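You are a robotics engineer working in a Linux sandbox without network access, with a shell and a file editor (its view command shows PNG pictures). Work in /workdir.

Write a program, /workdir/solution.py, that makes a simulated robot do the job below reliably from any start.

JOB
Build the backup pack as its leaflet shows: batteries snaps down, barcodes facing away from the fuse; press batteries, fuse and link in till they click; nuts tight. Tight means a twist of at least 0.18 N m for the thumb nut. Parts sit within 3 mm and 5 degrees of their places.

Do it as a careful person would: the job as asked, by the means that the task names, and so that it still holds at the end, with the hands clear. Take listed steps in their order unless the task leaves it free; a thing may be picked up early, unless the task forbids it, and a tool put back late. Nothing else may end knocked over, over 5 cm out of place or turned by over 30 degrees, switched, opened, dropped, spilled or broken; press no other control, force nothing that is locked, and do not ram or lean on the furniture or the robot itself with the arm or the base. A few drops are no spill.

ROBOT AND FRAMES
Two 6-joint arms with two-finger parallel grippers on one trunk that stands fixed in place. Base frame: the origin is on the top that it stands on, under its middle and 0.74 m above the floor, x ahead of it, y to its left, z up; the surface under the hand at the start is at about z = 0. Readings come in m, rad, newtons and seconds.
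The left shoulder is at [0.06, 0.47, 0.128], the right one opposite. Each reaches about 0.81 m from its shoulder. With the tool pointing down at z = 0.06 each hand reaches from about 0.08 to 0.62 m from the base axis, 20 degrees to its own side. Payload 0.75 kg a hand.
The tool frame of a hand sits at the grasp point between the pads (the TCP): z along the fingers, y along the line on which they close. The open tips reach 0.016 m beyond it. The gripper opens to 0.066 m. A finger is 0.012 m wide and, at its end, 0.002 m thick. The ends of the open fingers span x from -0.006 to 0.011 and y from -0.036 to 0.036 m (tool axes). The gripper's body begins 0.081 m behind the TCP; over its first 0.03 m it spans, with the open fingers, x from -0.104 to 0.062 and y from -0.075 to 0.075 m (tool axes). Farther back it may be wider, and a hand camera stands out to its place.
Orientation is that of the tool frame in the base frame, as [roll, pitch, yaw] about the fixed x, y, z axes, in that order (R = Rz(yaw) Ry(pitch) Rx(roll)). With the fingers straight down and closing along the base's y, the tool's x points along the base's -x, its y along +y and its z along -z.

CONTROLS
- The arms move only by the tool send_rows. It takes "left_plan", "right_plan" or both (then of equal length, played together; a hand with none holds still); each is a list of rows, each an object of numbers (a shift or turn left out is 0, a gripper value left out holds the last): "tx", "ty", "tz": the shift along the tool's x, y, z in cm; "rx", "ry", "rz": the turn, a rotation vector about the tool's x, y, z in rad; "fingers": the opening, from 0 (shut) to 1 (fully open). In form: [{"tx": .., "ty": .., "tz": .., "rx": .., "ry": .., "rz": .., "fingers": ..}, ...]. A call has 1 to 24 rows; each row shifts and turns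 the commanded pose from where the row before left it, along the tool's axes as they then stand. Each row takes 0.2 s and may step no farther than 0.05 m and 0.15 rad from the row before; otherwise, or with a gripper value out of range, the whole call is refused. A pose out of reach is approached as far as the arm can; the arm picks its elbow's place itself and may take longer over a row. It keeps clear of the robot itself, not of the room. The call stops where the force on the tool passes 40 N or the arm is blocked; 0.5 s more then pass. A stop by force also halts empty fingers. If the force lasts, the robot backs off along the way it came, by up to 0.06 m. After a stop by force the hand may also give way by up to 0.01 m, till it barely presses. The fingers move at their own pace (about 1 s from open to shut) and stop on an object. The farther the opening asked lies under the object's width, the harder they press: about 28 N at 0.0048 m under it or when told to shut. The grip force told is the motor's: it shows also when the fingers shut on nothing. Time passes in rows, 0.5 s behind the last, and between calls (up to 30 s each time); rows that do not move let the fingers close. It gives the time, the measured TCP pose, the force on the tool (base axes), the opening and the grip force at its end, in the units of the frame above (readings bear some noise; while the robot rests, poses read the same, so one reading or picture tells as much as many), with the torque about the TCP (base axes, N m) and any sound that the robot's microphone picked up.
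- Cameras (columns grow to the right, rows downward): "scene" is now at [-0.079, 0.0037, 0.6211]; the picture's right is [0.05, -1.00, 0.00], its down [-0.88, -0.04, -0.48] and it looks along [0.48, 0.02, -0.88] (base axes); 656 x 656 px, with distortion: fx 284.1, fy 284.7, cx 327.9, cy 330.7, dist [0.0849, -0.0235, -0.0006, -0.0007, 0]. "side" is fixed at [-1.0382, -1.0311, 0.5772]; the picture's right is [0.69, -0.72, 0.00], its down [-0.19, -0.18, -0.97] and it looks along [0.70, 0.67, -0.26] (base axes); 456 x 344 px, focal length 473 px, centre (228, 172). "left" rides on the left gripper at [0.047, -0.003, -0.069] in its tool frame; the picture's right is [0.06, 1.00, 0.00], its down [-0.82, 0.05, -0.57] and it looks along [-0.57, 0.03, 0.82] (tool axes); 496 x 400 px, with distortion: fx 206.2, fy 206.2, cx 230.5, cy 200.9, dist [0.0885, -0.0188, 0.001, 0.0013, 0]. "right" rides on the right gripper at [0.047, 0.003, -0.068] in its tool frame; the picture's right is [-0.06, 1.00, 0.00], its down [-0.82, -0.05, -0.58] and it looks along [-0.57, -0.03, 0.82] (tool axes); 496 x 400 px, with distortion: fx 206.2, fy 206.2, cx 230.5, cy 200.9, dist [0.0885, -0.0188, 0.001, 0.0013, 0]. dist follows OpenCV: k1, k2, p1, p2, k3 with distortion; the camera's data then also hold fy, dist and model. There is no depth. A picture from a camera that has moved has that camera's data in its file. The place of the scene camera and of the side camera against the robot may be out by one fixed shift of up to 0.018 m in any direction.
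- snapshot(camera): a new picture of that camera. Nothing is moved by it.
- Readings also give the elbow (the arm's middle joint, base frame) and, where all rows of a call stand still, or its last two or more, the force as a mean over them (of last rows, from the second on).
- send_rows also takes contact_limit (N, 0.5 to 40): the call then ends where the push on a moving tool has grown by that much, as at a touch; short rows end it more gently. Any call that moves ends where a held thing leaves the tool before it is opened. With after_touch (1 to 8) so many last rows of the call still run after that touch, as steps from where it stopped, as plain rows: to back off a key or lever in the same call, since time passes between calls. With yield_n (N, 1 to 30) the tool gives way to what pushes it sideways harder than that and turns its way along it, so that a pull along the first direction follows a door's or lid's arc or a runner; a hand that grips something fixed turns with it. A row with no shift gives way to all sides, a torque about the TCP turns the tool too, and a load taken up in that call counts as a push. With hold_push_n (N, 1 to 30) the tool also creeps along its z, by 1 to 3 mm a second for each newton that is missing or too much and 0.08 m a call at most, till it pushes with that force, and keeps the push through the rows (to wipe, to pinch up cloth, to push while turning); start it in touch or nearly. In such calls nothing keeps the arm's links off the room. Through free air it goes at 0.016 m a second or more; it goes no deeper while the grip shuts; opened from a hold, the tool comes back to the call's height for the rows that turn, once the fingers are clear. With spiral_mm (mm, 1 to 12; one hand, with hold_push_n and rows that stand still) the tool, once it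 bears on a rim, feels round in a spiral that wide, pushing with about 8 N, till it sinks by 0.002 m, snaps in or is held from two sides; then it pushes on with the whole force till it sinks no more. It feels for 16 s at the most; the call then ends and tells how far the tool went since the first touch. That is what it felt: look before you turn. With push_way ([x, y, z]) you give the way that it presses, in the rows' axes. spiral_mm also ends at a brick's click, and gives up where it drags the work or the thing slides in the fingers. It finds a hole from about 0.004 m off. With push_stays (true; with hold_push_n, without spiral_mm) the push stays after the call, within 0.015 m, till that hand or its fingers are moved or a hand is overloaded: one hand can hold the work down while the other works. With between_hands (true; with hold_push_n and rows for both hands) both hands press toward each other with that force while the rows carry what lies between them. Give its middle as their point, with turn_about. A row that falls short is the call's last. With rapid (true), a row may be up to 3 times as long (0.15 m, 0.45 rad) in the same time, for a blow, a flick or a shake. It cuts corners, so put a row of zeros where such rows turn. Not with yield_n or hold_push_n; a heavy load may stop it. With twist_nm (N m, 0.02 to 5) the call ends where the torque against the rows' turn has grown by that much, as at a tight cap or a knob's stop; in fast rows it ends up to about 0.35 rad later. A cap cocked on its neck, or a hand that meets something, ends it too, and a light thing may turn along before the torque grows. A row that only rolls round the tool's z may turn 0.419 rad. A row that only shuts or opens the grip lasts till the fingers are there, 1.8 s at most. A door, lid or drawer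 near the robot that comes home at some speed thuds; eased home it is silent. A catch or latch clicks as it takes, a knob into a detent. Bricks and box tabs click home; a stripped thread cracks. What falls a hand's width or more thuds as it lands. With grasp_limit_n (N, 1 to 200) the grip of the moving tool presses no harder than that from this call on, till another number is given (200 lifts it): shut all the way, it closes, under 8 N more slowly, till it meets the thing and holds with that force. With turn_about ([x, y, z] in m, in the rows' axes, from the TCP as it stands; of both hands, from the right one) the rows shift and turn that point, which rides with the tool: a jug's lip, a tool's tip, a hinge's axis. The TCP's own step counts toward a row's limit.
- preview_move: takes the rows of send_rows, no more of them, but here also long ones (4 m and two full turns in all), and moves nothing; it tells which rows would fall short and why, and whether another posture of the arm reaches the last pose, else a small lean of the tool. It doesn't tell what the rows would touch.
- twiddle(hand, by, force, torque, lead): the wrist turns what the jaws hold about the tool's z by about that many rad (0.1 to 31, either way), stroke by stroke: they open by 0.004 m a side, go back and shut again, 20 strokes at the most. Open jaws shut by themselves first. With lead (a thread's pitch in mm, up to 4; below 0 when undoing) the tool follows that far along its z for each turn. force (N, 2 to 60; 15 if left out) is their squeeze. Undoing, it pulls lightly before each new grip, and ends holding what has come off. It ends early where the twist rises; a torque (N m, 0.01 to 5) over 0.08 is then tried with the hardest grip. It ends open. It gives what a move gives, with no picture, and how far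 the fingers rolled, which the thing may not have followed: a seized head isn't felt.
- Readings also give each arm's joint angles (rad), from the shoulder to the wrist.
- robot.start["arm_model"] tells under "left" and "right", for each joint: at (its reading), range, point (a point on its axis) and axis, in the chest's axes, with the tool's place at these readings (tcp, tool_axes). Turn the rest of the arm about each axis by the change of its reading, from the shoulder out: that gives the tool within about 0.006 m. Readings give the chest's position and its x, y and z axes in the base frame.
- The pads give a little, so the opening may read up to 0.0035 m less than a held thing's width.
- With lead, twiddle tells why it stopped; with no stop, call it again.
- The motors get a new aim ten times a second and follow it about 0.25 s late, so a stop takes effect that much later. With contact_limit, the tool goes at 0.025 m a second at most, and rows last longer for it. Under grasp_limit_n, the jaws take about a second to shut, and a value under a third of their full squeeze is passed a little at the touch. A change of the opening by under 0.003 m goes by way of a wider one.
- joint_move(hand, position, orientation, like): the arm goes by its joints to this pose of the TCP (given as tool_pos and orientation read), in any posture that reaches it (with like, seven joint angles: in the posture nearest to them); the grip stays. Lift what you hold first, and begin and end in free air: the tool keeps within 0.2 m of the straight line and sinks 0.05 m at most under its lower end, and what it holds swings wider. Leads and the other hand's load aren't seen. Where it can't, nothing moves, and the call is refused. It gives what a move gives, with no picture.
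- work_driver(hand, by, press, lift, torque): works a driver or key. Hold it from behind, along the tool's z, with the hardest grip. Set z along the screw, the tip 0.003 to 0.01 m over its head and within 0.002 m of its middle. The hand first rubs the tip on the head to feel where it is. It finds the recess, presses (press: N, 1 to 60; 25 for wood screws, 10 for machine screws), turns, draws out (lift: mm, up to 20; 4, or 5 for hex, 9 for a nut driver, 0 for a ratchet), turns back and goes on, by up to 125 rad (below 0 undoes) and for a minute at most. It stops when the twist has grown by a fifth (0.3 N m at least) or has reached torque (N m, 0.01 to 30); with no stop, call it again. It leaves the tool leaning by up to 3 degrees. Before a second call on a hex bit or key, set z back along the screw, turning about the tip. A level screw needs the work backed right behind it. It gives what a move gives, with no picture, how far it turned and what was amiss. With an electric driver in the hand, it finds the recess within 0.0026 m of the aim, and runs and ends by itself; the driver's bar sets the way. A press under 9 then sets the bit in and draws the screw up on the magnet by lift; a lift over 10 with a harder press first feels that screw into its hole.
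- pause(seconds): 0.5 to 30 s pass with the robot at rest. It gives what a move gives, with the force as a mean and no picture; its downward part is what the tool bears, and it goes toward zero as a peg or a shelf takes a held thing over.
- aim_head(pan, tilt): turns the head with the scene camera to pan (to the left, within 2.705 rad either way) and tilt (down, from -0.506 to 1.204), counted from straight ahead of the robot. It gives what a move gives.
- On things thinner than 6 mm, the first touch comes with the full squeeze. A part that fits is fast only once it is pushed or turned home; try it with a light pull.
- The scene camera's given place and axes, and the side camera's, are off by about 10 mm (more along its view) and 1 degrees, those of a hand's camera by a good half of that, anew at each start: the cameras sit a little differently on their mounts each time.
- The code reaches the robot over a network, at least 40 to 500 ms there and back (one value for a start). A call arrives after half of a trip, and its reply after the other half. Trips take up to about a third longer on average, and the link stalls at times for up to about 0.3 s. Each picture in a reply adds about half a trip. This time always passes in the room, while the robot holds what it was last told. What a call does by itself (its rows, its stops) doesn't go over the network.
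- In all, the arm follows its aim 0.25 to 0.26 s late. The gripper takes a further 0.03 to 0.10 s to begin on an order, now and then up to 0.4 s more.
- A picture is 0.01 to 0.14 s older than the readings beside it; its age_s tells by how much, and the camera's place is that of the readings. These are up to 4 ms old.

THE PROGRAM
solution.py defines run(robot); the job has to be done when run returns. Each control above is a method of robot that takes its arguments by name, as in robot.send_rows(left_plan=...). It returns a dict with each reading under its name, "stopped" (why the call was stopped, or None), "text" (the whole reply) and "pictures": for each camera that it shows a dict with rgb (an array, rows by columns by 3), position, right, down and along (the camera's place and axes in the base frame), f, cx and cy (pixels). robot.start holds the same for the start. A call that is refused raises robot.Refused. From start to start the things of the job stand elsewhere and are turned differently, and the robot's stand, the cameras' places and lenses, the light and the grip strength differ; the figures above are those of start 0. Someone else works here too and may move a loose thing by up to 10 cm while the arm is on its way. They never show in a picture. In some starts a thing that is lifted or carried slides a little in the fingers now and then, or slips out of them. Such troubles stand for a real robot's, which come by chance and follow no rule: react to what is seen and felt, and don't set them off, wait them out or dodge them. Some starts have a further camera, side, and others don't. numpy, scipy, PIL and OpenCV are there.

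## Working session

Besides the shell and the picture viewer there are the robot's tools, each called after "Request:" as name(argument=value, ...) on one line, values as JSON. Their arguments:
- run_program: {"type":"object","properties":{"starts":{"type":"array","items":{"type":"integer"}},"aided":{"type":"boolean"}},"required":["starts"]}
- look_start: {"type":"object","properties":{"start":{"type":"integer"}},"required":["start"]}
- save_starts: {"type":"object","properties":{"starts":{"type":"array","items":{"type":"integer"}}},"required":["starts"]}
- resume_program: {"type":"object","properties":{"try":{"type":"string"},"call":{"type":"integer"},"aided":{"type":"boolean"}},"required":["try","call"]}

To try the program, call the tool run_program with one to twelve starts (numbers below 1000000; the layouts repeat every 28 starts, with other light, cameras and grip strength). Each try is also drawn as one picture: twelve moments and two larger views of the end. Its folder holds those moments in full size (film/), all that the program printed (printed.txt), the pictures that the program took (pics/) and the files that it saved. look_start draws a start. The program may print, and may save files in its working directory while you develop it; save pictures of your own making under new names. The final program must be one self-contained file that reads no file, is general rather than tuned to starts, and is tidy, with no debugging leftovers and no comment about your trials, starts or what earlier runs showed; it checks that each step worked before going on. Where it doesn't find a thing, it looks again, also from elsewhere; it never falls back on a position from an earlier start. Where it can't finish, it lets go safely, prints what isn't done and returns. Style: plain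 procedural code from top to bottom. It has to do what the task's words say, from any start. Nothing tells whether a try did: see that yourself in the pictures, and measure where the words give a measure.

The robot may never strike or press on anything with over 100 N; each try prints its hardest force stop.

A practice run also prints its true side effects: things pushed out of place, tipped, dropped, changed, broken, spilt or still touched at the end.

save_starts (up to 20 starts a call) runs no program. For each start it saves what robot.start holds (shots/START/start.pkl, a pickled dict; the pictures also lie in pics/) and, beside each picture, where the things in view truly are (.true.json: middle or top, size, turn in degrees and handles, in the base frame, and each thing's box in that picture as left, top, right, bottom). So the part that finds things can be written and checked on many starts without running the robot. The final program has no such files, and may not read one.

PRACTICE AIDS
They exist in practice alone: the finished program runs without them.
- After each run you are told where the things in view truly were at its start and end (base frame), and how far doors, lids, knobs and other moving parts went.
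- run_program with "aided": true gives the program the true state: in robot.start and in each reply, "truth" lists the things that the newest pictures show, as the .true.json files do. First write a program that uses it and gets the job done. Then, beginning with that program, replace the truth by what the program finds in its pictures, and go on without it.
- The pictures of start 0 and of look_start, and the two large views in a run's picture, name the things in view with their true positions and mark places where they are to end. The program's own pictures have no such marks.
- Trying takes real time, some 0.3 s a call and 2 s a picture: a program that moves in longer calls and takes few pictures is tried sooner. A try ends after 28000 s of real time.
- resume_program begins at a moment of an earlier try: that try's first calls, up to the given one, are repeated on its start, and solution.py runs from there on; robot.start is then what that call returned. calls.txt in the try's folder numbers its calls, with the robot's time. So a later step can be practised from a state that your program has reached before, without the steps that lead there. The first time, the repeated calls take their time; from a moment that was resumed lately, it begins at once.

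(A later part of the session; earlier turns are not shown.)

```bash
cd /workdir; cat src/g_arm.py
```

```text
# ---------------------------------------------------------------- the arms' reach

UPPER_ARM = np.array([0.05955, 0.3])
FOREARM = 0.3
WRIST_TO_TOOL = 0.1997
EASY_REACH = 0.594
JOINT_RANGES = np.array([(-2.6, 2.6), (-1.8, 1.2), (0.05, 3.09), (-2.6, 2.6), (0.3, 2.18), (-2.95, 2.95)])
FULL_OPENING = 0.066
SIDE = {'right': 1, 'left': -1}
# Upright cylinders round the robot's own body that its hands keep out of: x, y, radius and height.
BODY = [(0.065, 0.47, 0.112, 0.09), (0.065, 0.47, 0.05, 0.135), (0.065, -0.47, 0.112, 0.09),
        (0.065, -0.47, 0.05, 0.135), (-0.025, 0, 0.079, 0.055), (-0.025, 0, 0.03, 1.0)]
# Sections of a finger in the tool's axes (mm): z, its back and front in x, and its thickness.
FINGER_SECTIONS = [(16, -2.6, 8.4, 2), (10, -5, 10, 4.5), (3, -7.5, 11.5, 7.5), (-5, -10, 13, 10.5),
                   (-13, -13, 15, 14), (-22, -16, 17, 18), (-35, -20, 28, 23), (-52, -26, 20, 25)]
FINGER_POINTS = np.array([(x, y, z) for z, back, front, thick in FINGER_SECTIONS
                          for x in (back, (back + front) / 2, front) for y in (0, thick)]) * MM
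# The rail, the bracket, the camera and the wrist.
PALM_POINTS = np.array([(x, y, z) for x in (-35, 35) for y in (-75, -38, 0, 38, 75) for z in (-81, -111)]
                       + [(x, y, z) for x in (-104, -70) for y in (-22, 22) for z in (-81, -111)]
                       + [(x, y, -57) for x in (45, 60) for y in (-10, 10)]
                       + [(x, y, z) for x, y in 45 * COMPASS[::2] for z in (-150, -200)]) * MM
# The same as boxes, with some room to spare: x from and to, half the width in y, z from and to.
PALM_BOXES = np.array([(-38, 38, 78, -111, -78), (-107, 65, 28, -111, -78), (35, 65, 20, -90, -55),
                       (-48, 48, 48, -250, -111)]) * MM
# The tool's axes in a thing's frame: fingers down, closing along x, the camera on the robot's side.
DOWN = np.array([[0, -1, 0, 0], [-1, 0, 0, 0], [0, 0, -1, 0], [0, 0, 0, 1.0]])
FINGERTIPS = at(3, 0, 16)
PADS = at(3, 0, 8)


def hand_at(x, y, z, yaw=0.0, lean=0.0):
    """The tool's pose with the fingertips at a place (mm); it leans away from its camera's side."""
    return at(x, y, z, yaw) @ DOWN @ about(1, lean * DEG) @ inv(FINGERTIPS)


def hand_points(T, opening):
    """Points on the hand's surface, for a tool pose or a stack of them."""
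    finger = FINGER_POINTS + np.multiply.outer(opening, [[0, 0.5, 0]])
    return np.concatenate([carry(T, finger), carry(T, finger * [1, -1, 1]), carry(T, PALM_POINTS)], -2)


def from_hand(points, opening):
    """How far points in the tool's axes are from the hand, whose fingers widen like wedges."""
    x, y, z = points[..., 0], np.abs(points[..., 1]), points[..., 2]
    up, out = 0.016 - z, y - opening / 2
    found = np.max([-0.003 - 0.62 * up - x, x - 0.0084 - 0.52 * up, np.abs(x) - 0.045,
                    -out, out - 0.002 - 0.42 * up, -up, up - 0.1], 0)
    for back, front, half, top, bottom in PALM_BOXES:
        found = np.minimum(found, np.max([back - x, x - front, y - half, top - z, z - bottom], 0))
    return found


def shoulder(hand):
    return np.array([0.06, -0.47 * SIDE[hand], 0.128])


def forward(hand, q):
    side = SIDE[hand]
    return (pose(shoulder(hand)) @ about(2, side * q[0]) @ about(1, q[1])
            @ pose((UPPER_ARM[0], 0, UPPER_ARM[1])) @ about(1, q[2] - np.pi / 2) @ pose((FOREARM, 0, 0))
            @ about(0, side * q[3]) @ about(1, q[4]) @ pose((WRIST_TO_TOOL, 0, 0))
            @ about(0, side * q[5]) @ about(1, np.pi / 2))


def wrist_of(hand, T):
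    """The way from the shoulder to the wrist."""
    return T[..., :3, 3] - WRIST_TO_TOOL * T[..., :3, 2] - shoulder(hand)


def inverse(hand, T):
    """Joint angles for a tool pose or a stack of them; an arm that can't reach comes out stretched."""
    side = SIDE[hand]
    x, y, z = wrist_of(hand, T).T
    upper, kink = np.linalg.norm(UPPER_ARM), np.arctan2(*UPPER_ARM)
    bend = np.arccos(np.clip((x * x + y * y + z * z - upper ** 2 - FOREARM ** 2) / (2 * upper * FOREARM), -1, 1))
    lean = np.arctan2(np.hypot(x, y), z) - np.arctan2(FOREARM * np.sin(bend), upper + FOREARM * np.cos(bend))
    swing = np.arctan2(y, x)
    forearm = Rotation.from_euler('ZY', np.stack([swing, lean + bend - np.pi / 2], -1)).inv().as_matrix()
    M = forearm @ T[..., :3, :3] @ about(1, -np.pi / 2)[:3, :3]
    return np.stack([side * swing, lean - kink, bend + kink, side * np.arctan2(M[..., 1, 0], -M[..., 2, 0]),
                     np.arccos(np.clip(M[..., 0, 0], -1, 1)), side * np.arctan2(M[..., 0, 1], M[..., 0, 2])], -1)


def leeway(hand, T):
    """How far (m) each of a stack of poses is from the robot's body and from the end of the arm's reach."""
    q = inverse(hand, T)
    reach = np.minimum(EASY_REACH - np.linalg.norm(wrist_of(hand, T), axis=1),
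                       0.15 * np.minimum(q - JOINT_RANGES[:, 0], JOINT_RANGES[:, 1] - q).min(1))
    margins = [np.where(reach > 0, reach, reach - 0.01)]
    points = hand_points(T, FULL_OPENING)
    for x, y, radius, height in BODY:
        aside = np.hypot(points[..., 0] - x, points[..., 1] - y) - radius
        margins.append(np.maximum(aside, points[..., 2] - height).min(1))
    return np.min(margins, 0)


# ---------------------------------------------------------------- moving the arms

# How far each joint gives under a torque (rad per N m).
GIVE = np.array([0, 1 / 300, 1 / 800, 0, 0, 0])


class Trouble(Exception):
    """A step that could not be done."""


def new_arm(robot, hand):
    arm = dict(robot=robot, hand=hand, learned=np.zeros((6, 2)), doubt=np.tile(np.eye(2) * 0.002 ** 2, (6, 1, 1)),
               fix=dict(shift=np.zeros(3), skew=np.eye(3)), fixes=[], held=None, heard='', parked=False)
    take_reading(arm, robot.start)
    lose_aim(arm)
    return arm


def take_reading(arm, reply):
    hand = arm['hand']
    arm['read'] = pose(reply[hand + '_tool_pos'])
    arm['read'][:3, :3] = Rotation.from_euler('xyz', reply[hand + '_orientation']).as_matrix()
    arm['joints'] = inverse(hand, arm['read'])
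    arm['posture'] = list(reply[hand + '_joint angles'])
    arm['width'] = reply[hand + '_grip_width']
    arm['heard'] += str(reply.get('heard') or '')
    log_reply(arm, reply)


def as_true(fix, read):
    """Where the tool truly is at a reading. A fix holds the error that the hand's camera found."""
    T = read.copy()
    T[..., :3, 3] += fix['shift']
    T[..., :3, :3] = fix['skew'] @ read[..., :3, :3]
    return T


def as_read(fix, T):
    return as_true(dict(shift=-fix['shift'], skew=fix['skew'].T), T)


def tool(arm):
    return as_true(arm['fix'], arm['read'])


def bands(arm, q):
    """Each joint's sag under the arm's weight, and half the width of its dead band (rad)."""
    droop = 0.052 * np.hypot(*wrist_of(arm['hand'], forward(arm['hand'], q))[:2]) - 0.0045
    sag = np.array([0, droop, 0.0085, 0, 0.0005, 0])
    slack = np.array([0.005, 0.0035 + 0.38 * abs(droop), 0.0075, 0.0015, 0.001, 0.0045])
    return sag + arm['learned'][:, 0], np.maximum(slack + arm['learned'][:, 1], 0)


def learn_bands(arm, before, way):
    """Refines each joint's sag and dead band from where it came to rest (a small Kalman filter)."""
    sag, slack = bands(arm, arm['joints'])
    surprise = arm['joints'] - inverse(arm['hand'], arm['aim']) - sag + way * slack
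    moved = arm['joints'] - before
    touching = np.abs(surprise).max() > 0.02
    for j in range(6):
        arm['doubt'][j] += np.eye(2) * (0.0003 ** 2 + (0.003 * np.linalg.norm(moved[:3])) ** 2)
        if moved[j] * way[j] > 0.002 and not touching:
            H = np.array([1, -way[j]])
            gain = arm['doubt'][j] @ H / (H @ arm['doubt'][j] @ H + 0.0022 ** 2)
            arm['learned'][j] = np.clip(arm['learned'][j] + gain * np.clip(surprise[j], -0.006, 0.006), -0.012, 0.012)
            arm['doubt'][j] -= np.outer(gain, H @ arm['doubt'][j])


def lose_aim(arm):
    """After a call that set the arm's aim by itself, takes it to be where the arm rests."""
    arm['aim'] = forward(arm['hand'], arm['joints'] - bands(arm, arm['joints'])[0])
    arm['aim known'] = False


def check_hold(arm):
    part = arm['held']
    if part and abs(arm['width'] - part['width']) > 0.003:
        arm['held'] = None
        part.update(on=None, near=tool(arm)[:3, 3], trying=None)
        grip(arm, part['opening'])
        raise Trouble(f"the {part['kind']} has slipped out of the fingers")


def regain_aim(arm):
    """In free air, gives the arm an aim that is known exactly."""
    lose_aim(arm)
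    try:
        take_reading(arm, arm['robot'].joint_move(
            hand=arm['hand'], position=arm['aim'][:3, 3].tolist(), like=arm['posture'],
            orientation=Rotation.from_matrix(arm['aim'][:3, :3]).as_euler('xyz').tolist()))
    except arm['robot'].Refused:
        return
    arm['aim known'] = True
    check_hold(arm)


def send(arm, rows, **options):
    """Plays rows. Returns whether all of them ran."""
    for first in range(0, len(rows), 24):
        reply = arm['robot'].send_rows(**{arm['hand'] + '_plan': rows[first:first + 24]}, **options)
        take_reading(arm, reply)
        cut_short = reply['stopped'] or 'short by' in reply['text'] or 'out of reach' in reply['text']
        if cut_short:
            lose_aim(arm)
        check_hold(arm)
        if cut_short:
            return False
    return True


def rows_through(arm, aims):
    """Rows that lead the arm's aim through these poses."""
    rows = []
    for aim in aims:
        while True:
            step = gap(arm['aim'], aim)
            size = max(np.linalg.norm(step[:3]) / 0.048, np.linalg.norm(step[3:]) / 0.145, 1.0)
            step /= size
            rows.append(dict(zip(('tx', 'ty', 'tz', 'rx', 'ry', 'rz'), (step * [100, 100, 100, 1, 1, 1]).tolist())))
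            arm['aim'] = arm['aim'] @ pose(step[:3], step[3:])
            if size == 1.0:
                break
    return rows


def line_through(arm, goals, stride):
    """Readings along straight lines through true poses, about `stride` apart. The wrist rolls the way it can."""
    hand, start, line = arm['hand'], arm['read'], []
    for goal in as_read(arm['fix'], np.array(goals)):
        roll = SIDE[hand] * inverse(hand, np.array([start, goal]))[:, 5]
        A, B = start @ about(2, -roll[0]), goal @ about(2, -roll[1])
        way = gap(A, B)
        turn = np.linalg.norm(way[3:] + [0, 0, roll[1] - roll[0]])
        count = int(max(np.linalg.norm(way[:3]) / stride, turn / 0.125)) + 1
        line += [A @ pose(t * way[:3], t * way[3:]) @ about(2, roll[0] + t * (roll[1] - roll[0]))
                 for t in np.arange(1, count + 1) / count]
        start = goal
    return np.array(line)


def move(arm, *goals, stride=0.03, opening=None, push=None):
    """Moves the tool through true poses, leading each joint by its dead band. Returns whether it got there.

    With push (N) the tool is expected to meet something, and ends bearing down with that force.
    """
    hand = arm['hand']
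    before = last = arm['joints']
    way = np.zeros(6)
    aims = []
    for q in inverse(hand, line_through(arm, goals, stride)):
        turning = np.abs(q - last) > 0.0008
        way = np.where(turning, np.sign(q - last), way)
        last = np.where(turning, q, last)
        sag, slack = bands(arm, q)
        aims.append(q - sag + way * slack)
    if push:
        lever = np.array([forward(hand, q)[2, 3] - forward(hand, q + nudge)[2, 3] for nudge in np.eye(6) * 1e-4]) / 1e-4
        count = int(push / 4) + 1
        aims += [aims[-1] + GIVE * lever * push * (k + 1) / count for k in range(count)]
    rows = rows_through(arm, [forward(hand, q) for q in aims + aims[-1:]])
    if opening is not None:
        rows[len(rows) // 3]['fingers'] = min(opening / FULL_OPENING, 1.0)
    arm['parked'] = False
    done = send(arm, rows)
    if done and push is None and arm['aim known']:
        learn_bands(arm, before, way)
    return done


def grip(arm, opening, **options):
    send(arm, [dict(fingers=min(opening / FULL_OPENING, 1.0))], **options)


def roll_to(arm, angle, step, twist=None):
    """Rolls the tool round its own axis, to an angle of the wrist or till a twist. Returns whether it got there."""
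    turn = angle - SIDE[arm['hand']] * inverse(arm['hand'], arm['aim'])[5]
    count = int(abs(turn) / step) + 1
    arm['aim'] = arm['aim'] @ about(2, turn)
    return send(arm, [dict(rz=turn / count)] * count, **(dict(twist_nm=twist) if twist else {}))


def rest_at(arm, T):
    """Aims the tool so that it bears on nothing when it is on the axis of T."""
    hand = arm['hand']
    q = inverse(hand, as_read(arm['fix'], T))
    q -= bands(arm, q)[0]
    q[5] = inverse(hand, arm['aim'])[5]
    send(arm, rows_through(arm, [forward(hand, q)]))


def settle(arm, goal, within, stride=0.012):
    """Brings the tool to a pose, to within that much sideways if it can."""
    for _ in range(4):
        move(arm, goal, stride=stride)
        aside, miss = np.linalg.norm((tool(arm) - goal)[:2, 3]), gap(goal, tool(arm))
        log('settle', miss / spread(1, 1, 1, 1, 1, 1))
        if aside < within and abs(miss[5]) < 0.45 * DEG * within / MM:
            return
    if aside > within + 0.002 or np.linalg.norm(miss[3:]) > 3 * DEG:
        raise Trouble(f"the {arm['hand']} hand can't get to its place")
```

```bash
cd /workdir; cat src/i_plan.py
```

```text
# ---------------------------------------------------------------- choosing a hand and a grasp

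STEEPEST_LEAN = 54 * DEG
# Ways to hold a part: the axis along which the fingers close, its width there, a cost,
# and places for the pads (mm aside and up), the better ones first.
GRIPS = {
    'battery': [(0, 26.1, 0, [(0, 33), (0, 40), (0, 26), (0, 14)]),
                (1, 16.9, 0.7, [(0, 33), (0, 40), (8, 39), (-8, 39), (0, 26), (0, 14)]),
                (2, 48.5, 2, [(0, 24)])],
    'plate': [(0, 59.6, 0, [(0, 12)]), (1, 13.5, 1.5, [(0, 12), (15, 12), (-15, 12)])],
    'nut': [(0, 27, 0, [(0, 7.5), (0, 10)]), (2, 14.9, 2, [(0, 7.5)])],
    'fuse': [(1, 13.9, 0, [(0, 21), (0, 27), (9, 25), (-9, 25)]), (0, 32, 0.5, [(0, 21), (0, 27)]),
             (2, 34, 2, [(0, 17)])],
    'link': [(0, 22, 0, [(0, 22), (0, 29)]), (2, 37, 2, [(0, 18.5)])],
}
# How far the fingertips go past the pads' height, how much wider than the part they open (mm), and a cost.
MANNERS = [(3, 10, 0), (3, 6, 1.5), (-1.5, 7, 2.5)]
# The grasp in which a nut turns on the tool's own axis.
TURNING_GRASP = hand_at(0, 0, 3.5) @ at(3)
# Flat spots on the stands where a part can be put down and grasped anew (mm).
SPOTS = {'base': [(3, -44, DECK), (80, -40, DECK), (-82, -40, DECK)],
         'battery board': [(x, -52, BOARD_TOP) for x in (-60, 0, 60)],
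         'parts board': [(0, 33, BOARD_TOP), (-77, 33, BOARD_TOP), (45, -32, BOARD_TOP)]}
COST_OF_A_CARRY = 5.0


def grasps_of(kind):
    """All grasps of a kind of part, each with the tool's pose in the part's frame."""
    grasps = []
    for yaw in range(0, 360, 45 if kind in ROUND else 180):
        if kind == 'nut':
            grasps.append((at(yaw=yaw) @ TURNING_GRASP, 27, 37, 0, True))
        for axis, width, cost, pads in GRIPS[kind]:
            closing = [np.eye(4), about(2, np.pi / 2), about(1, np.pi / 2)][axis]
            for (rank, (aside, up)), (depth, spare, extra) in product(enumerate(pads), MANNERS):
                grasps += [(at(aside, 0, up) @ closing @ hand_at(0, 0, 0, yaw, lean) @ at(z=depth), width,
                            min(width + spare, FULL_OPENING / MM), cost + 0.4 * rank + abs(aside) / 3 + extra, kind != 'nut')
                           for lean in np.arange(-180, 180, 7.5) if axis < 2 or yaw % 180 == 0]
    poses, widths, openings, costs, for_seat = (np.array(column) for column in zip(*grasps))
    free = clearance(hand_points(poses, openings * MM), PARTS[kind], 0.005).min(1) > 0.002
    return dict(at=poses[free], width=widths[free] * MM, opening=openings[free] * MM, cost=costs[free],
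                for_seat=for_seat[free])


GRASPS = {kind: grasps_of(kind) for kind in PARTS}


def backed(T, height):
    """Tool poses drawn up by a height, between the fingers' planes."""
    up = np.array([0, 0, 1]) - T[..., :3, 1] * T[..., 2:3, 1]
    T = T.copy()
    T[..., :3, 3] += up / up[..., 2:] * np.asarray(height)[..., None]
    return T


def aloft(T, height, load=1.0):
    """Tool poses drawn up till the hand, and a load whose lowest point is now at `load`, are above a height."""
    lowest = np.minimum(hand_points(T, FULL_OPENING)[..., 2].min(-1), load)
    return backed(T, np.maximum(height - lowest, 0))


def corners_of(kind, T):
    return np.concatenate([solid['points'] + sign * solid['edge'] * np.array([0, 0, 1])
                           for solid in placed(T, PARTS[kind][:2] + PARTS[kind][-1:]) for sign in (1, -1)])


def lean_of(T):
    return np.arccos(np.clip(-T[..., 2, 2], -1, 1))


def clear_height(world):
    """The height at which a hand passes over everything; it is greater while a part is lost."""
    tops = [corners_of(part['kind'], place_of(world, part))[:, 2].max() if part['on'] else 0.113
            for part in world['parts'] if part['on'] != 'hand']
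    return max(*tops, 0.093) + 0.012


def room_of(world, but=None):
    """What a hand has to keep clear of: solids, points on their upper edges, and the height above them all."""
    solids = surroundings(world, but)
    points = edge_points(solids, 0.006)
    return dict(solids=solids, points=points[points[:, 2] > 0.028].astype(np.float32), height=clear_height(world))


def free_space(room, T, openings):
    """How far the hand is from everything, up to 0.016 m, in each of a stack of poses."""
    points = hand_points(T, openings)
    free = np.minimum(clearance(points, room['solids'], 0.016), points[..., 2]).min(1)
    edges = room['points'][np.linalg.norm(room['points'] - (T @ at(z=-100))[:, :3, 3].mean(0), axis=1) < 0.27]
    clear = np.flatnonzero(free > 0)
    if len(edges) and len(clear):
        inside = carry(inv(T[clear]).astype(np.float32), edges)
        free[clear] = np.minimum(free[clear], from_hand(inside, openings[clear, None].astype(np.float32)).min(1) + 0.001)
    return free


def hand_costs(arm, goals, openings, room, load=1.0, spare=0.0):
    """How hard it is to bring a hand down to each of some poses (inf where it can't be done)."""
    costs = np.full(len(goals), np.inf)
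    fix = nearest_fix(arm, pose(goals[:, :3, 3].mean(0)) @ at(yaw=-90) @ DOWN)[0]
    which = np.flatnonzero((lean_of(goals) < STEEPEST_LEAN) & (np.abs(goals[:, 2, 1]) < 0.5)
                           & (np.linalg.norm(wrist_of(arm['hand'], as_read(fix, goals)), axis=1) < EASY_REACH))
    if len(which) == 0:
        return costs
    margin = np.minimum(*(leeway(arm['hand'], as_read(fix, T))
                          for T in (goals[which], aloft(goals[which], room['height'], load))))
    which, margin = (values[margin > -0.006] for values in (which, margin))
    free = np.full(len(which), 0.01)
    for height in (0, 0.012, 0.03, 0.06):
        if len(which) == 0:
            return costs
        free = np.minimum(free, free_space(room, backed(goals[which], height), openings[which]) - spare)
        which, margin, free = (values[free > 0.001] for values in (which, margin, free))
    costs[which] = ((lean_of(goals[which]) / (35 * DEG)) ** 2 + (goals[which, 2, 1] / 0.25) ** 2
                    + 3 * np.exp(-margin / 0.005) + 3 * np.exp((0.001 - free) / 0.0015))
    return costs


def rests_for(world, part, solids, lying):
    """Free places on the stands where a part can stand, or lie on a side."""
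    kind = part['kind']
    if kind == 'plate':
        return [dict(stand='parts board', at=STOCK['parts board'][0][1] @ at(yaw=yaw), seat=False, cost=0.0)
                for yaw in (0, 180) if not lying]
    turns = [about(0, np.pi / 2), about(0, -np.pi / 2)][:1 if kind != 'battery' else 2] if lying else [np.eye(4)]
    rests = []
    for stand, turn in product(SPOTS, turns):
        T = turn @ inv(MIDDLES[kind])
        T = raised(T, -corners_of(kind, T)[:, 2].min() + (lying and kind == 'battery') * 0.0019)
        for spot, yaw in product(SPOTS[stand], range(0, 360, 45)):
            rest = at(*spot, yaw) @ T
            points = corners_of(kind, world[stand] @ rest) + [0, 0, 0.004]
            points = np.concatenate([points, (points + points.mean(0)) / 2])
            if clearance(points, solids, 0.005).min() > 0.0035:
                rests.append(dict(stand=stand, at=rest, seat=False, cost=0.0))
    return rests


def seats_for(part, seat):
    """A seat, and the same one turned where the part is alike that way round."""
    step = 45 if part['kind'] in ROUND else 360 if part['kind'] == 'battery' else 180
    return [dict(stand='base', at=seat @ at(yaw=yaw), seat=True, cost=1.5 * (yaw != 0 and part['kind'] != 'nut'))
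            for yaw in range(0, 360, step)]


def grasp_costs(arm, world, part, place, room):
    """For each grasp of a part, how hard it is to take it from a place or put it there."""
    grasps = GRASPS[part['kind']]
    T = world[place['stand']] @ place['at']
    goals = T @ grasps['at']
    costs = hand_costs(arm, goals, grasps['opening'], room, corners_of(part['kind'], T)[:, 2].min())
    if place['seat']:
        costs += np.where(grasps['for_seat'], 1.5 * (lean_of(goals) / (30 * DEG)) ** 4 + 0.2 * goals[:, 0, 0], np.inf)
    for hand, failed in part['failures']:
        unlike = np.linalg.norm((goals - failed)[:, :3] * [0.04, 0.04, 0.04, 1], axis=(1, 2))
        costs += 5 * (hand == arm['hand']) * np.exp(-(unlike / 0.02) ** 2)
    return costs + grasps['cost'] / 2 + place['cost']


def plan(world, arms, part, seat):
    """The first carry of the easiest way to get a part to its seat: the arm, the grasp and where it goes.

    Where one grasp can't do it, the way leads over rests at which the part is grasped anew.
    """
    room = room_of(world, part)
    places = [dict(stand=part['on'], at=part['at'], seat=False, cost=0.0)] + seats_for(part, seat)
    costs = np.zeros((0, len(arms) * len(GRASPS[part['kind']]['at'])), np.float32)
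    for lying, good_enough in ((None, 13), (False, 27), (True, np.inf)):
        if lying is not None:
            places += rests_for(world, part, room['solids'], lying)
        added = [np.concatenate([grasp_costs(arm, world, part, place, room) for arm in arms])
                 for place in places[len(costs):]]
        costs = np.concatenate([costs, np.reshape(added, (-1, costs.shape[1]))], dtype=np.float32)
        carries = np.array([(costs[:, np.isfinite(row)] + row[np.isfinite(row)]).min(1, initial=np.inf) for row in costs])
        carries += COST_OF_A_CARRY
        to_go = np.where([place['seat'] for place in places], 0, np.inf)
        for _ in range(4):
            to_go = np.minimum(to_go, (carries + to_go).min(1))
        if to_go[0] < good_enough:
            break
    else:
        return None
    goal = np.argmin(carries[0] + to_go)
    arm, k = divmod(np.argmin(costs[0] + costs[goal]), costs.shape[1] // len(arms))
    grasp = {name: values[k] for name, values in GRASPS[part['kind']].items()}
    log('plan', part['kind'], arms[arm]['hand'], 'total', to_go[0], 'first', carries[0, goal], places[goal]['stand'], 'SEAT' if places[goal]['seat'] else 'rest', places[goal]['at'][:3, 3] / MM, 'w', grasp['width'] / MM, grasp['opening'] / MM, 'tip', (grasp['at'] @ FINGERTIPS)[:3, 3] / MM, 'lean', lean_of(place_of(world, part) @ grasp['at']) / DEG, lean_of(places[goal]['at'] @ grasp['at']) / DEG)
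    return arms[arm], grasp, places[goal]


def viewpoints(world, arms, spot, count):
    """An arm, and poses in which its camera looks at a spot from different sides."""
    poses = [pose(spot) @ at(yaw=yaw_of(world['base']) / DEG + yaw) @ hand_at(0, -back, 0, 0, lean)
             for yaw in range(0, 360, 30) for back in (35, 10, 60) for lean in (0, 15, -15, 30, -30)]
    room = room_of(world)
    poses = aloft(np.array(poses), room['height'])
    eyes = (poses @ arms[0]['mount'])[:, :3, 3]
    sights = unit(spot - eyes)
    askew = np.arccos(np.sum(sights * (poses @ arms[0]['mount'])[:, :3, 2], 1))
    options = []
    for arm in arms:
        costs = hand_costs(arm, poses, np.full(len(poses), FULL_OPENING), room, spare=0.006)
        costs += (askew / (25 * DEG)) ** 4 + ((np.arccos(-sights[:, 2]) - 25 * DEG) / (12 * DEG)) ** 2
        costs += 0.3 * (1 + poses[:, :3, 0] @ world['base'][:3, 1])
        chosen, total = [], 0.0
        while len(chosen) < count and np.isfinite(costs.min()):
            k = np.argmin(costs)
            chosen.append(poses[k])
            total += costs[k] - 20
            costs += 8 * np.exp(-(np.linalg.norm(sights - sights[k], axis=1) / 0.35) ** 2)
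        options.append((total, arm, chosen))
    return min(options, key=lambda option: option[0])[1:]
```

```bash
cd /workdir; cat src/j_handle.py
```

```text
# ---------------------------------------------------------------- getting about

# Halfway between the robot's pole and the far side of the stands, where the hand has room to turn.
OPEN_LINE = 0.18


def highest(arm, world, T):
    """The pose over T in which the hand and its load clear everything, or the highest that the arm reaches."""
    part = arm['held']
    top = aloft(T, clear_height(world), corners_of(part['kind'], T @ part['at'])[:, 2].min() if part else 1.0)
    ladder = np.array([T + share * (top - T) for share in np.linspace(1, 0, 16)])
    return ladder[np.argmax(np.minimum(leeway(arm['hand'], as_read(arm['fix'], ladder)), -0.008))]


def in_the_open(arm, world, T):
    """An upright pose beside T with room all round, the wrist rolled as at T."""
    side = SIDE[arm['hand']]
    via = pose((OPEN_LINE, -side * np.clip(-side * T[1, 3], 0.02, 0.28), T[2, 3])) @ DOWN
    rolls = side * inverse(arm['hand'], as_read(arm['fix'], np.array([via, T])))[:, 5]
    return highest(arm, world, via @ about(2, rolls[1] - rolls[0]))


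def route(arm, world, start, end):
    """Poses that lead from start to end at a safe height, clear of the robot's body and of the leaflet."""
    leaflet = placed(world['leaflet'], STANDS['leaflet']) if 'leaflet' in world else []
    ways = []
    for vias in ([], [end], [start], [start, end]):
        goals = [start] + [in_the_open(arm, world, T) for T in vias] + [end]
        line = line_through(dict(arm, read=as_read(arm['fix'], start)), goals[1:], 0.02)
        free = clearance(hand_points(as_true(arm['fix'], line), FULL_OPENING), leaflet, 0.03).min(1) - 0.012
        margins = np.minimum(leeway(arm['hand'], line), free)
        ways.append((margins.min() - min(margins[0], margins[-1], 0.004), goals))
        if ways[-1][0] > -0.002:
            break
    if len(ways) > 1: log('detour', [round(w[0] * 1000, 1) for w in ways])
    return max(ways, key=lambda way: way[0])[1]


def travel(arm, world, goal, opening=None, down=True):
    """Takes the tool up and across to over a pose, and down to it if asked."""
    up = highest(arm, world, tool(arm))
    if not arm['aim known']:
        move(arm, up, stride=0.02, push=0)
        regain_aim(arm)
    up = as_read(arm['fix'], up)
    arm['fix'] = nearest_fix(arm, goal)[0]
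    goals = route(arm, world, as_true(arm['fix'], up), highest(arm, world, goal))
    if not move(arm, *goals, *([goal] if down else []), opening=opening):
        if np.linalg.norm((tool(arm) - (goal if down else goals[-1]))[:3, 3]) > 0.015:
            raise Trouble(f"the {arm['hand']} hand can't get over its place")


def park(arm, world):
    """Takes a hand out to its own side, clear of the work and of the scene camera's view."""
    if not arm['parked']:
        rest = pose((0.22, -0.34 * SIDE[arm['hand']], 0)) @ hand_at(0, 0, 150, -90)
        for _ in range(3):
            try:
                travel(arm, world, rest)
                break
            except Trouble as trouble:
                print(trouble)
        arm['parked'] = True


def take_turn(arm, world):
    """Parks the other arm, so that this one has the room to itself."""
    for other in world['arms']:
        if other is not arm:
            park(other, world)


def hover(arm, world, goal, first, opening=None):
    """One step toward a pose from which to look. Where the readings' error isn't known yet, it stays high."""
    if first or np.linalg.norm(gap(goal, tool(arm))[:3]) > 0.012:
        travel(arm, world, goal, opening, down=not first or nearest_fix(arm, goal)[1] < 0.11)
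    else:
        move(arm, goal, stride=0.015)


def off_by(arm, goal):
    """How far the tool is from a pose, with its tilt counted in."""
    return np.linalg.norm((tool(arm) - goal)[:3, 3] * [1, 1, 0.5]) + 0.1 * np.linalg.norm(gap(goal, tool(arm))[3:])


def height_over(arm, goal):
    return (tool(arm) - goal)[2, 3]


# ---------------------------------------------------------------- picking and placing

NEAR_ITS_PLACE = spread(2.5, 2.5, 0.4, 1.2, 1.2, 3.5)
# How high above its seat a part first meets it, and how much deeper it is surely in.
RIMS = {'battery': (0.0118, 0.0026), 'fuse': (0.0099, 0.003), 'link': (0.012, 0.003),
        'plate': (0.015, 0.005), 'nut': (0.010, 0.0022)}
DITHER = [(0, 0), (0, 0), (1.3, 0), (-1.3, 0), (0, 1.3), (0, -1.3)]


def lose(world, part, why):
    part.update(near=place_of(world, part)[:3, 3], on=None)
    raise Trouble(f"the {part['kind']} {why}")


def check_barcode(view, world, part):
    """Adds what a picture shows of a battery's barcode to what is known. Returns whether that still holds."""
    if part['kind'] != 'battery':
        return True
    vote = barcode_vote(view, place_of(world, part), surroundings(world, part))
    part['votes'] += vote
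    if part['votes'] < 0:
        part.update(at=part['at'] @ at(yaw=180), votes=1)
    return vote >= 0


def over_top(world, part, goal):
    """How far the tool must be drawn up from a pose for its fingertips to clear a part."""
    return max(corners_of(part['kind'], place_of(world, part))[:, 2].max() - hand_points(goal, 0.0)[:, 2].min(), 0)


def pick(arm, world, part, grasp):
    """Shuts the fingers on a part."""
    stand = part['on']
    goal = place_of(world, part) @ grasp['at']
    part['trying'] = (arm['hand'], goal)
    above = over_top(world, part, goal)
    for attempt in range(5):
        hover(arm, world, backed(goal, above + 0.016), attempt == 0, grasp['opening'])
        view = hand_view(arm)
        sure = sight_stand(arm, view, world, stand)
        seen = sight_part(view, world, part, NEAR_ITS_PLACE * (1 if sure else np.array([2.5, 2.5, 2, 1, 1, 1])))
        goal = place_of(world, part) @ grasp['at']
        miss = off_by(arm, backed(goal, above + 0.016))
        if miss < 0.006 and (seen or attempt > 1):
            break
    if not seen:
        lose(world, part, 'is not where it was')
    if miss > 0.012:
        raise Trouble(f"something keeps the hand from the {part['kind']}")
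    if not check_barcode(view, world, part):
        raise Trouble("the battery's barcode is not where it was thought to be")
    settle(arm, backed(goal, above + 0.003), max((grasp['opening'] - grasp['width']) / 2 - 0.0025, 0.0015))
    move(arm, goal, stride=0.008, push=0)
    log('at grasp', gap(goal, tool(arm)) / spread(1, 1, 1, 1, 1, 1), arm['force'])
    if np.linalg.norm(gap(goal @ PADS, tool(arm) @ PADS)[:3]) > 0.0055:
        raise Trouble(f"the fingers do not get round the {part['kind']}")
    grip(arm, 0)
    log('gripped', arm['width'] * 1000, gap(goal, tool(arm)) / spread(1, 1, 1, 1, 1, 1), arm['force'])
    if not -0.0035 < arm['width'] - grasp['width'] < 0.002:
        grip(arm, grasp['opening'])
        lose(world, part, 'was not between the fingers')
    miss = gap(goal @ PADS, tool(arm) @ PADS) * [1, 0, 1, 0, 1, 0]
    held_at = PADS @ inv(pose(miss[:3], miss[3:])) @ inv(grasp['at'] @ PADS)
    part.update({'on': 'hand', 'at': held_at, 'grasped at': held_at, 'width': arm['width'], 'opening': grasp['opening']})
    arm['held'] = part


def line_up(arm, world, place, rim, within, aside=(0, 0)):
    """Brings the held part to just above where it first meets its place. Returns the tool's pose at the place."""
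    part, stand = arm['held'], place['stand']
    goal = world[stand] @ place['at'] @ inv(part['at'])
    part['trying'] = (arm['hand'], goal)
    for attempt in range(5):
        hover(arm, world, raised(goal, rim + 0.013), attempt == 0 and off_by(arm, raised(goal, rim + 0.013)) > 0.012)
        view = hand_view(arm)
        seen = sight_held(arm, view)
        sure = sight_stand(arm, view, world, stand)
        if not sure and attempt > 0:
            raise Trouble(f'the {stand} is not in sight')
        goal = world[stand] @ place['at'] @ inv(part['at'])
        if sure and off_by(arm, raised(goal, rim + 0.013)) < 0.005 and (seen or attempt > 1):
            break
    if not seen and place['seat']:
        raise Trouble(f"the {part['kind']} does not sit as expected in the fingers")
    along = unit(np.cross(goal[:3, 1], (0, 0, 1)))
    goal = pose((aside[0] * along + aside[1] * goal[:3, 1]) * MM) @ goal
    settle(arm, raised(goal, rim + 0.0025), within, stride=0.005)
    return goal


def let_go(arm, world, place):
    """Opens the fingers on a part that stands in a place, and draws them up clear of it."""
    part = arm['held']
    move(arm, tool(arm), push=0)
    arm['held'] = None
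    part.update(on=place['stand'], at=place['at'], trying=None)
    grip(arm, min(part['opening'], part['width'] + 0.009))
    move(arm, backed(tool(arm), over_top(world, part, tool(arm)) + 0.014), stride=0.012, push=0)


def put_down(arm, world, place):
    goal = line_up(arm, world, place, 0.008, 0.002)
    move(arm, raised(goal, -0.001), stride=0.004, push=1.5)
    log('put down', gap(world[place['stand']] @ place['at'], tool(arm) @ arm['held']['at']) / spread(1, 1, 1, 1, 1, 1), arm['force'])
    let_go(arm, world, place)


def enter(arm, world, place):
    """Gets the held part over the rim of its seat. Returns the tool's pose at the seat."""
    part = arm['held']
    rim, depth = RIMS[part['kind']]
    for aside in DITHER:
        goal = line_up(arm, world, place, rim, 0.0011, aside)
        move(arm, raised(goal, rim - depth - 0.0035), stride=0.003, push=0.1)
        log('entered', part['kind'], gap(world['base'] @ place['at'], tool(arm) @ part['at']) / spread(1, 1, 1, 1, 1, 1), arm['force'], truth_of(arm, part))
        if height_over(arm, goal) > rim - depth and part['kind'] != 'nut':
            send(arm, [{}] * 3, hold_push_n=5, spiral_mm=5, push_way=(-tool(arm)[2, :3]).tolist())
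            lose_aim(arm)
            log('spiral', gap(world['base'] @ place['at'], tool(arm) @ part['at']) / spread(1, 1, 1, 1, 1, 1), arm['force'])
        if height_over(arm, goal) <= rim - depth and np.linalg.norm((tool(arm) - goal)[:2, 3]) < 0.008:
            return goal
        move(arm, raised(tool(arm), rim + 0.01 - height_over(arm, goal)), stride=0.008, push=0)
        if not arm['aim known']:
            regain_aim(arm)
    raise Trouble(f"the {part['kind']} does not go into its place")


def clicked(arm):
    return 'snap' in arm['heard'] or 'click' in arm['heard']


def press_home(arm, world, place, goal):
    """Presses the held part into its socket till it clicks, and lets go."""
    part = arm['held']
    for force in (13, 19, 25):
        if not clicked(arm):
            move(arm, raised(tool(arm), -max(height_over(arm, goal), 0)), stride=0.004, push=force)
            log('pressed', force, gap(world['base'] @ place['at'], tool(arm) @ part['at']) / spread(1, 1, 1, 1, 1, 1), arm['force'], arm['heard'])
    part['clicked'] = part['clicked'] or clicked(arm)
    let_go(arm, world, place)
    if not part['clicked']:
        part['jammed'] = True
        lose(world, part, 'has not clicked')


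def lay_on(arm, world, place, goal):
    """Lowers the held plate along the studs till it lies on the batteries, and lets go."""
    move(arm, raised(tool(arm), -height_over(arm, goal)), stride=0.003, push=3)
    log('down', gap(world['base'] @ place['at'], tool(arm) @ arm['held']['at']) / spread(1, 1, 1, 1, 1, 1), arm['force'])
    if height_over(arm, goal) > 0.003:
        raise Trouble('the plate does not go down the studs')
    let_go(arm, world, place)


# ---------------------------------------------------------------- the thumb nuts

STROKE = 2.85
PITCH = 0.001
NUT_OPENING = 0.038
# Well above the 0.18 N m that count as tight.
TIGHTENING_TWIST = 0.3


def rolled(arm, T):
    """T, turned round its own z as the tool now is."""
    return T @ about(2, yaw_of(inv(T) @ tool(arm)))


def sight_nut(arm, world, nut):
    """With the hand above a nut on its stud, finds how high the nut is over its seat."""
    view = hand_view(arm)
    if not (sight_stand(arm, view, world, 'base') and sight_part(view, world, nut, spread(0.4, 0.4, 2.5, 1, 1, 1))):
        lose(world, nut, 'is not on its stud')
    log('nut at', nut['at'][:3, 3] / MM, truth_of(arm, nut))
    return nut['at'][2, 3] - NUT_SEAT * MM


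def screw_down(arm, world, place):
    """Runs the held nut down its stud with a light grip, and tightens it slowly with the full one.

    It is tight once the twist has stopped two strokes in a row, and it is seen to lie on the plate.
    """
    nut, side = arm['held'], SIDE[arm['hand']]
    seat = world['base'] @ place['at']
    axis = seat @ at(yaw=round(yaw_of(inv(seat) @ tool(arm) @ inv(DOWN)) / DEG)) @ TURNING_GRASP
    height = (tool(arm) @ nut['at'] - seat)[2, 3]
    arm['held'], stops = None, 0
    rest_at(arm, tool(arm))
    for stroke in range(18):
        nut.update(on='base', at=raised(place['at'], height))
        nearly = height < 0.0019
        grip(arm, 0, grasp_limit_n=200 if nearly else 10)
        gripped, begin = arm['width'] > 0.022, side * arm['joints'][5]
        free = gripped and roll_to(arm, STROKE, *((0.1, TIGHTENING_TWIST) if nearly else (0.41, 0.12)))
        height = max(height - PITCH * (side * arm['joints'][5] - begin) / (2 * np.pi), 0)
        stops = stops + 1 if gripped and nearly and not free else 0
        log('stroke', free, side * arm['joints'][5] - begin, height * 1000, (tool(arm) - axis)[:3, 3] * 1000, arm['width'] * 1000, arm['reply'][arm['hand'] + '_moment'][2])
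        grip(arm, NUT_OPENING, grasp_limit_n=200)
        if not free or not arm['aim known'] or stroke == 1:
            move(arm, raised(rolled(arm, axis), height + 0.022), stride=0.01, push=0)
            regain_aim(arm)
            move(arm, raised(axis, height + 0.02), stride=0.01)
            nut['at'] = raised(place['at'], height)
            height = max(sight_nut(arm, world, nut), 0)
            if stops >= 2 and height < 0.0015:
                return
            settle(arm, raised(axis, height + 0.013), 0.0015, stride=0.006)
        if not stops or side * arm['joints'][5] > STROKE - 1.5:
            roll_to(arm, 0 if stops else -STROKE, 0.41)
        move(arm, raised(rolled(arm, axis), height - 0.001), stride=0.006, push=0)
        rest_at(arm, raised(axis, height - 0.001))
    raise Trouble('the nut is not tight')
```

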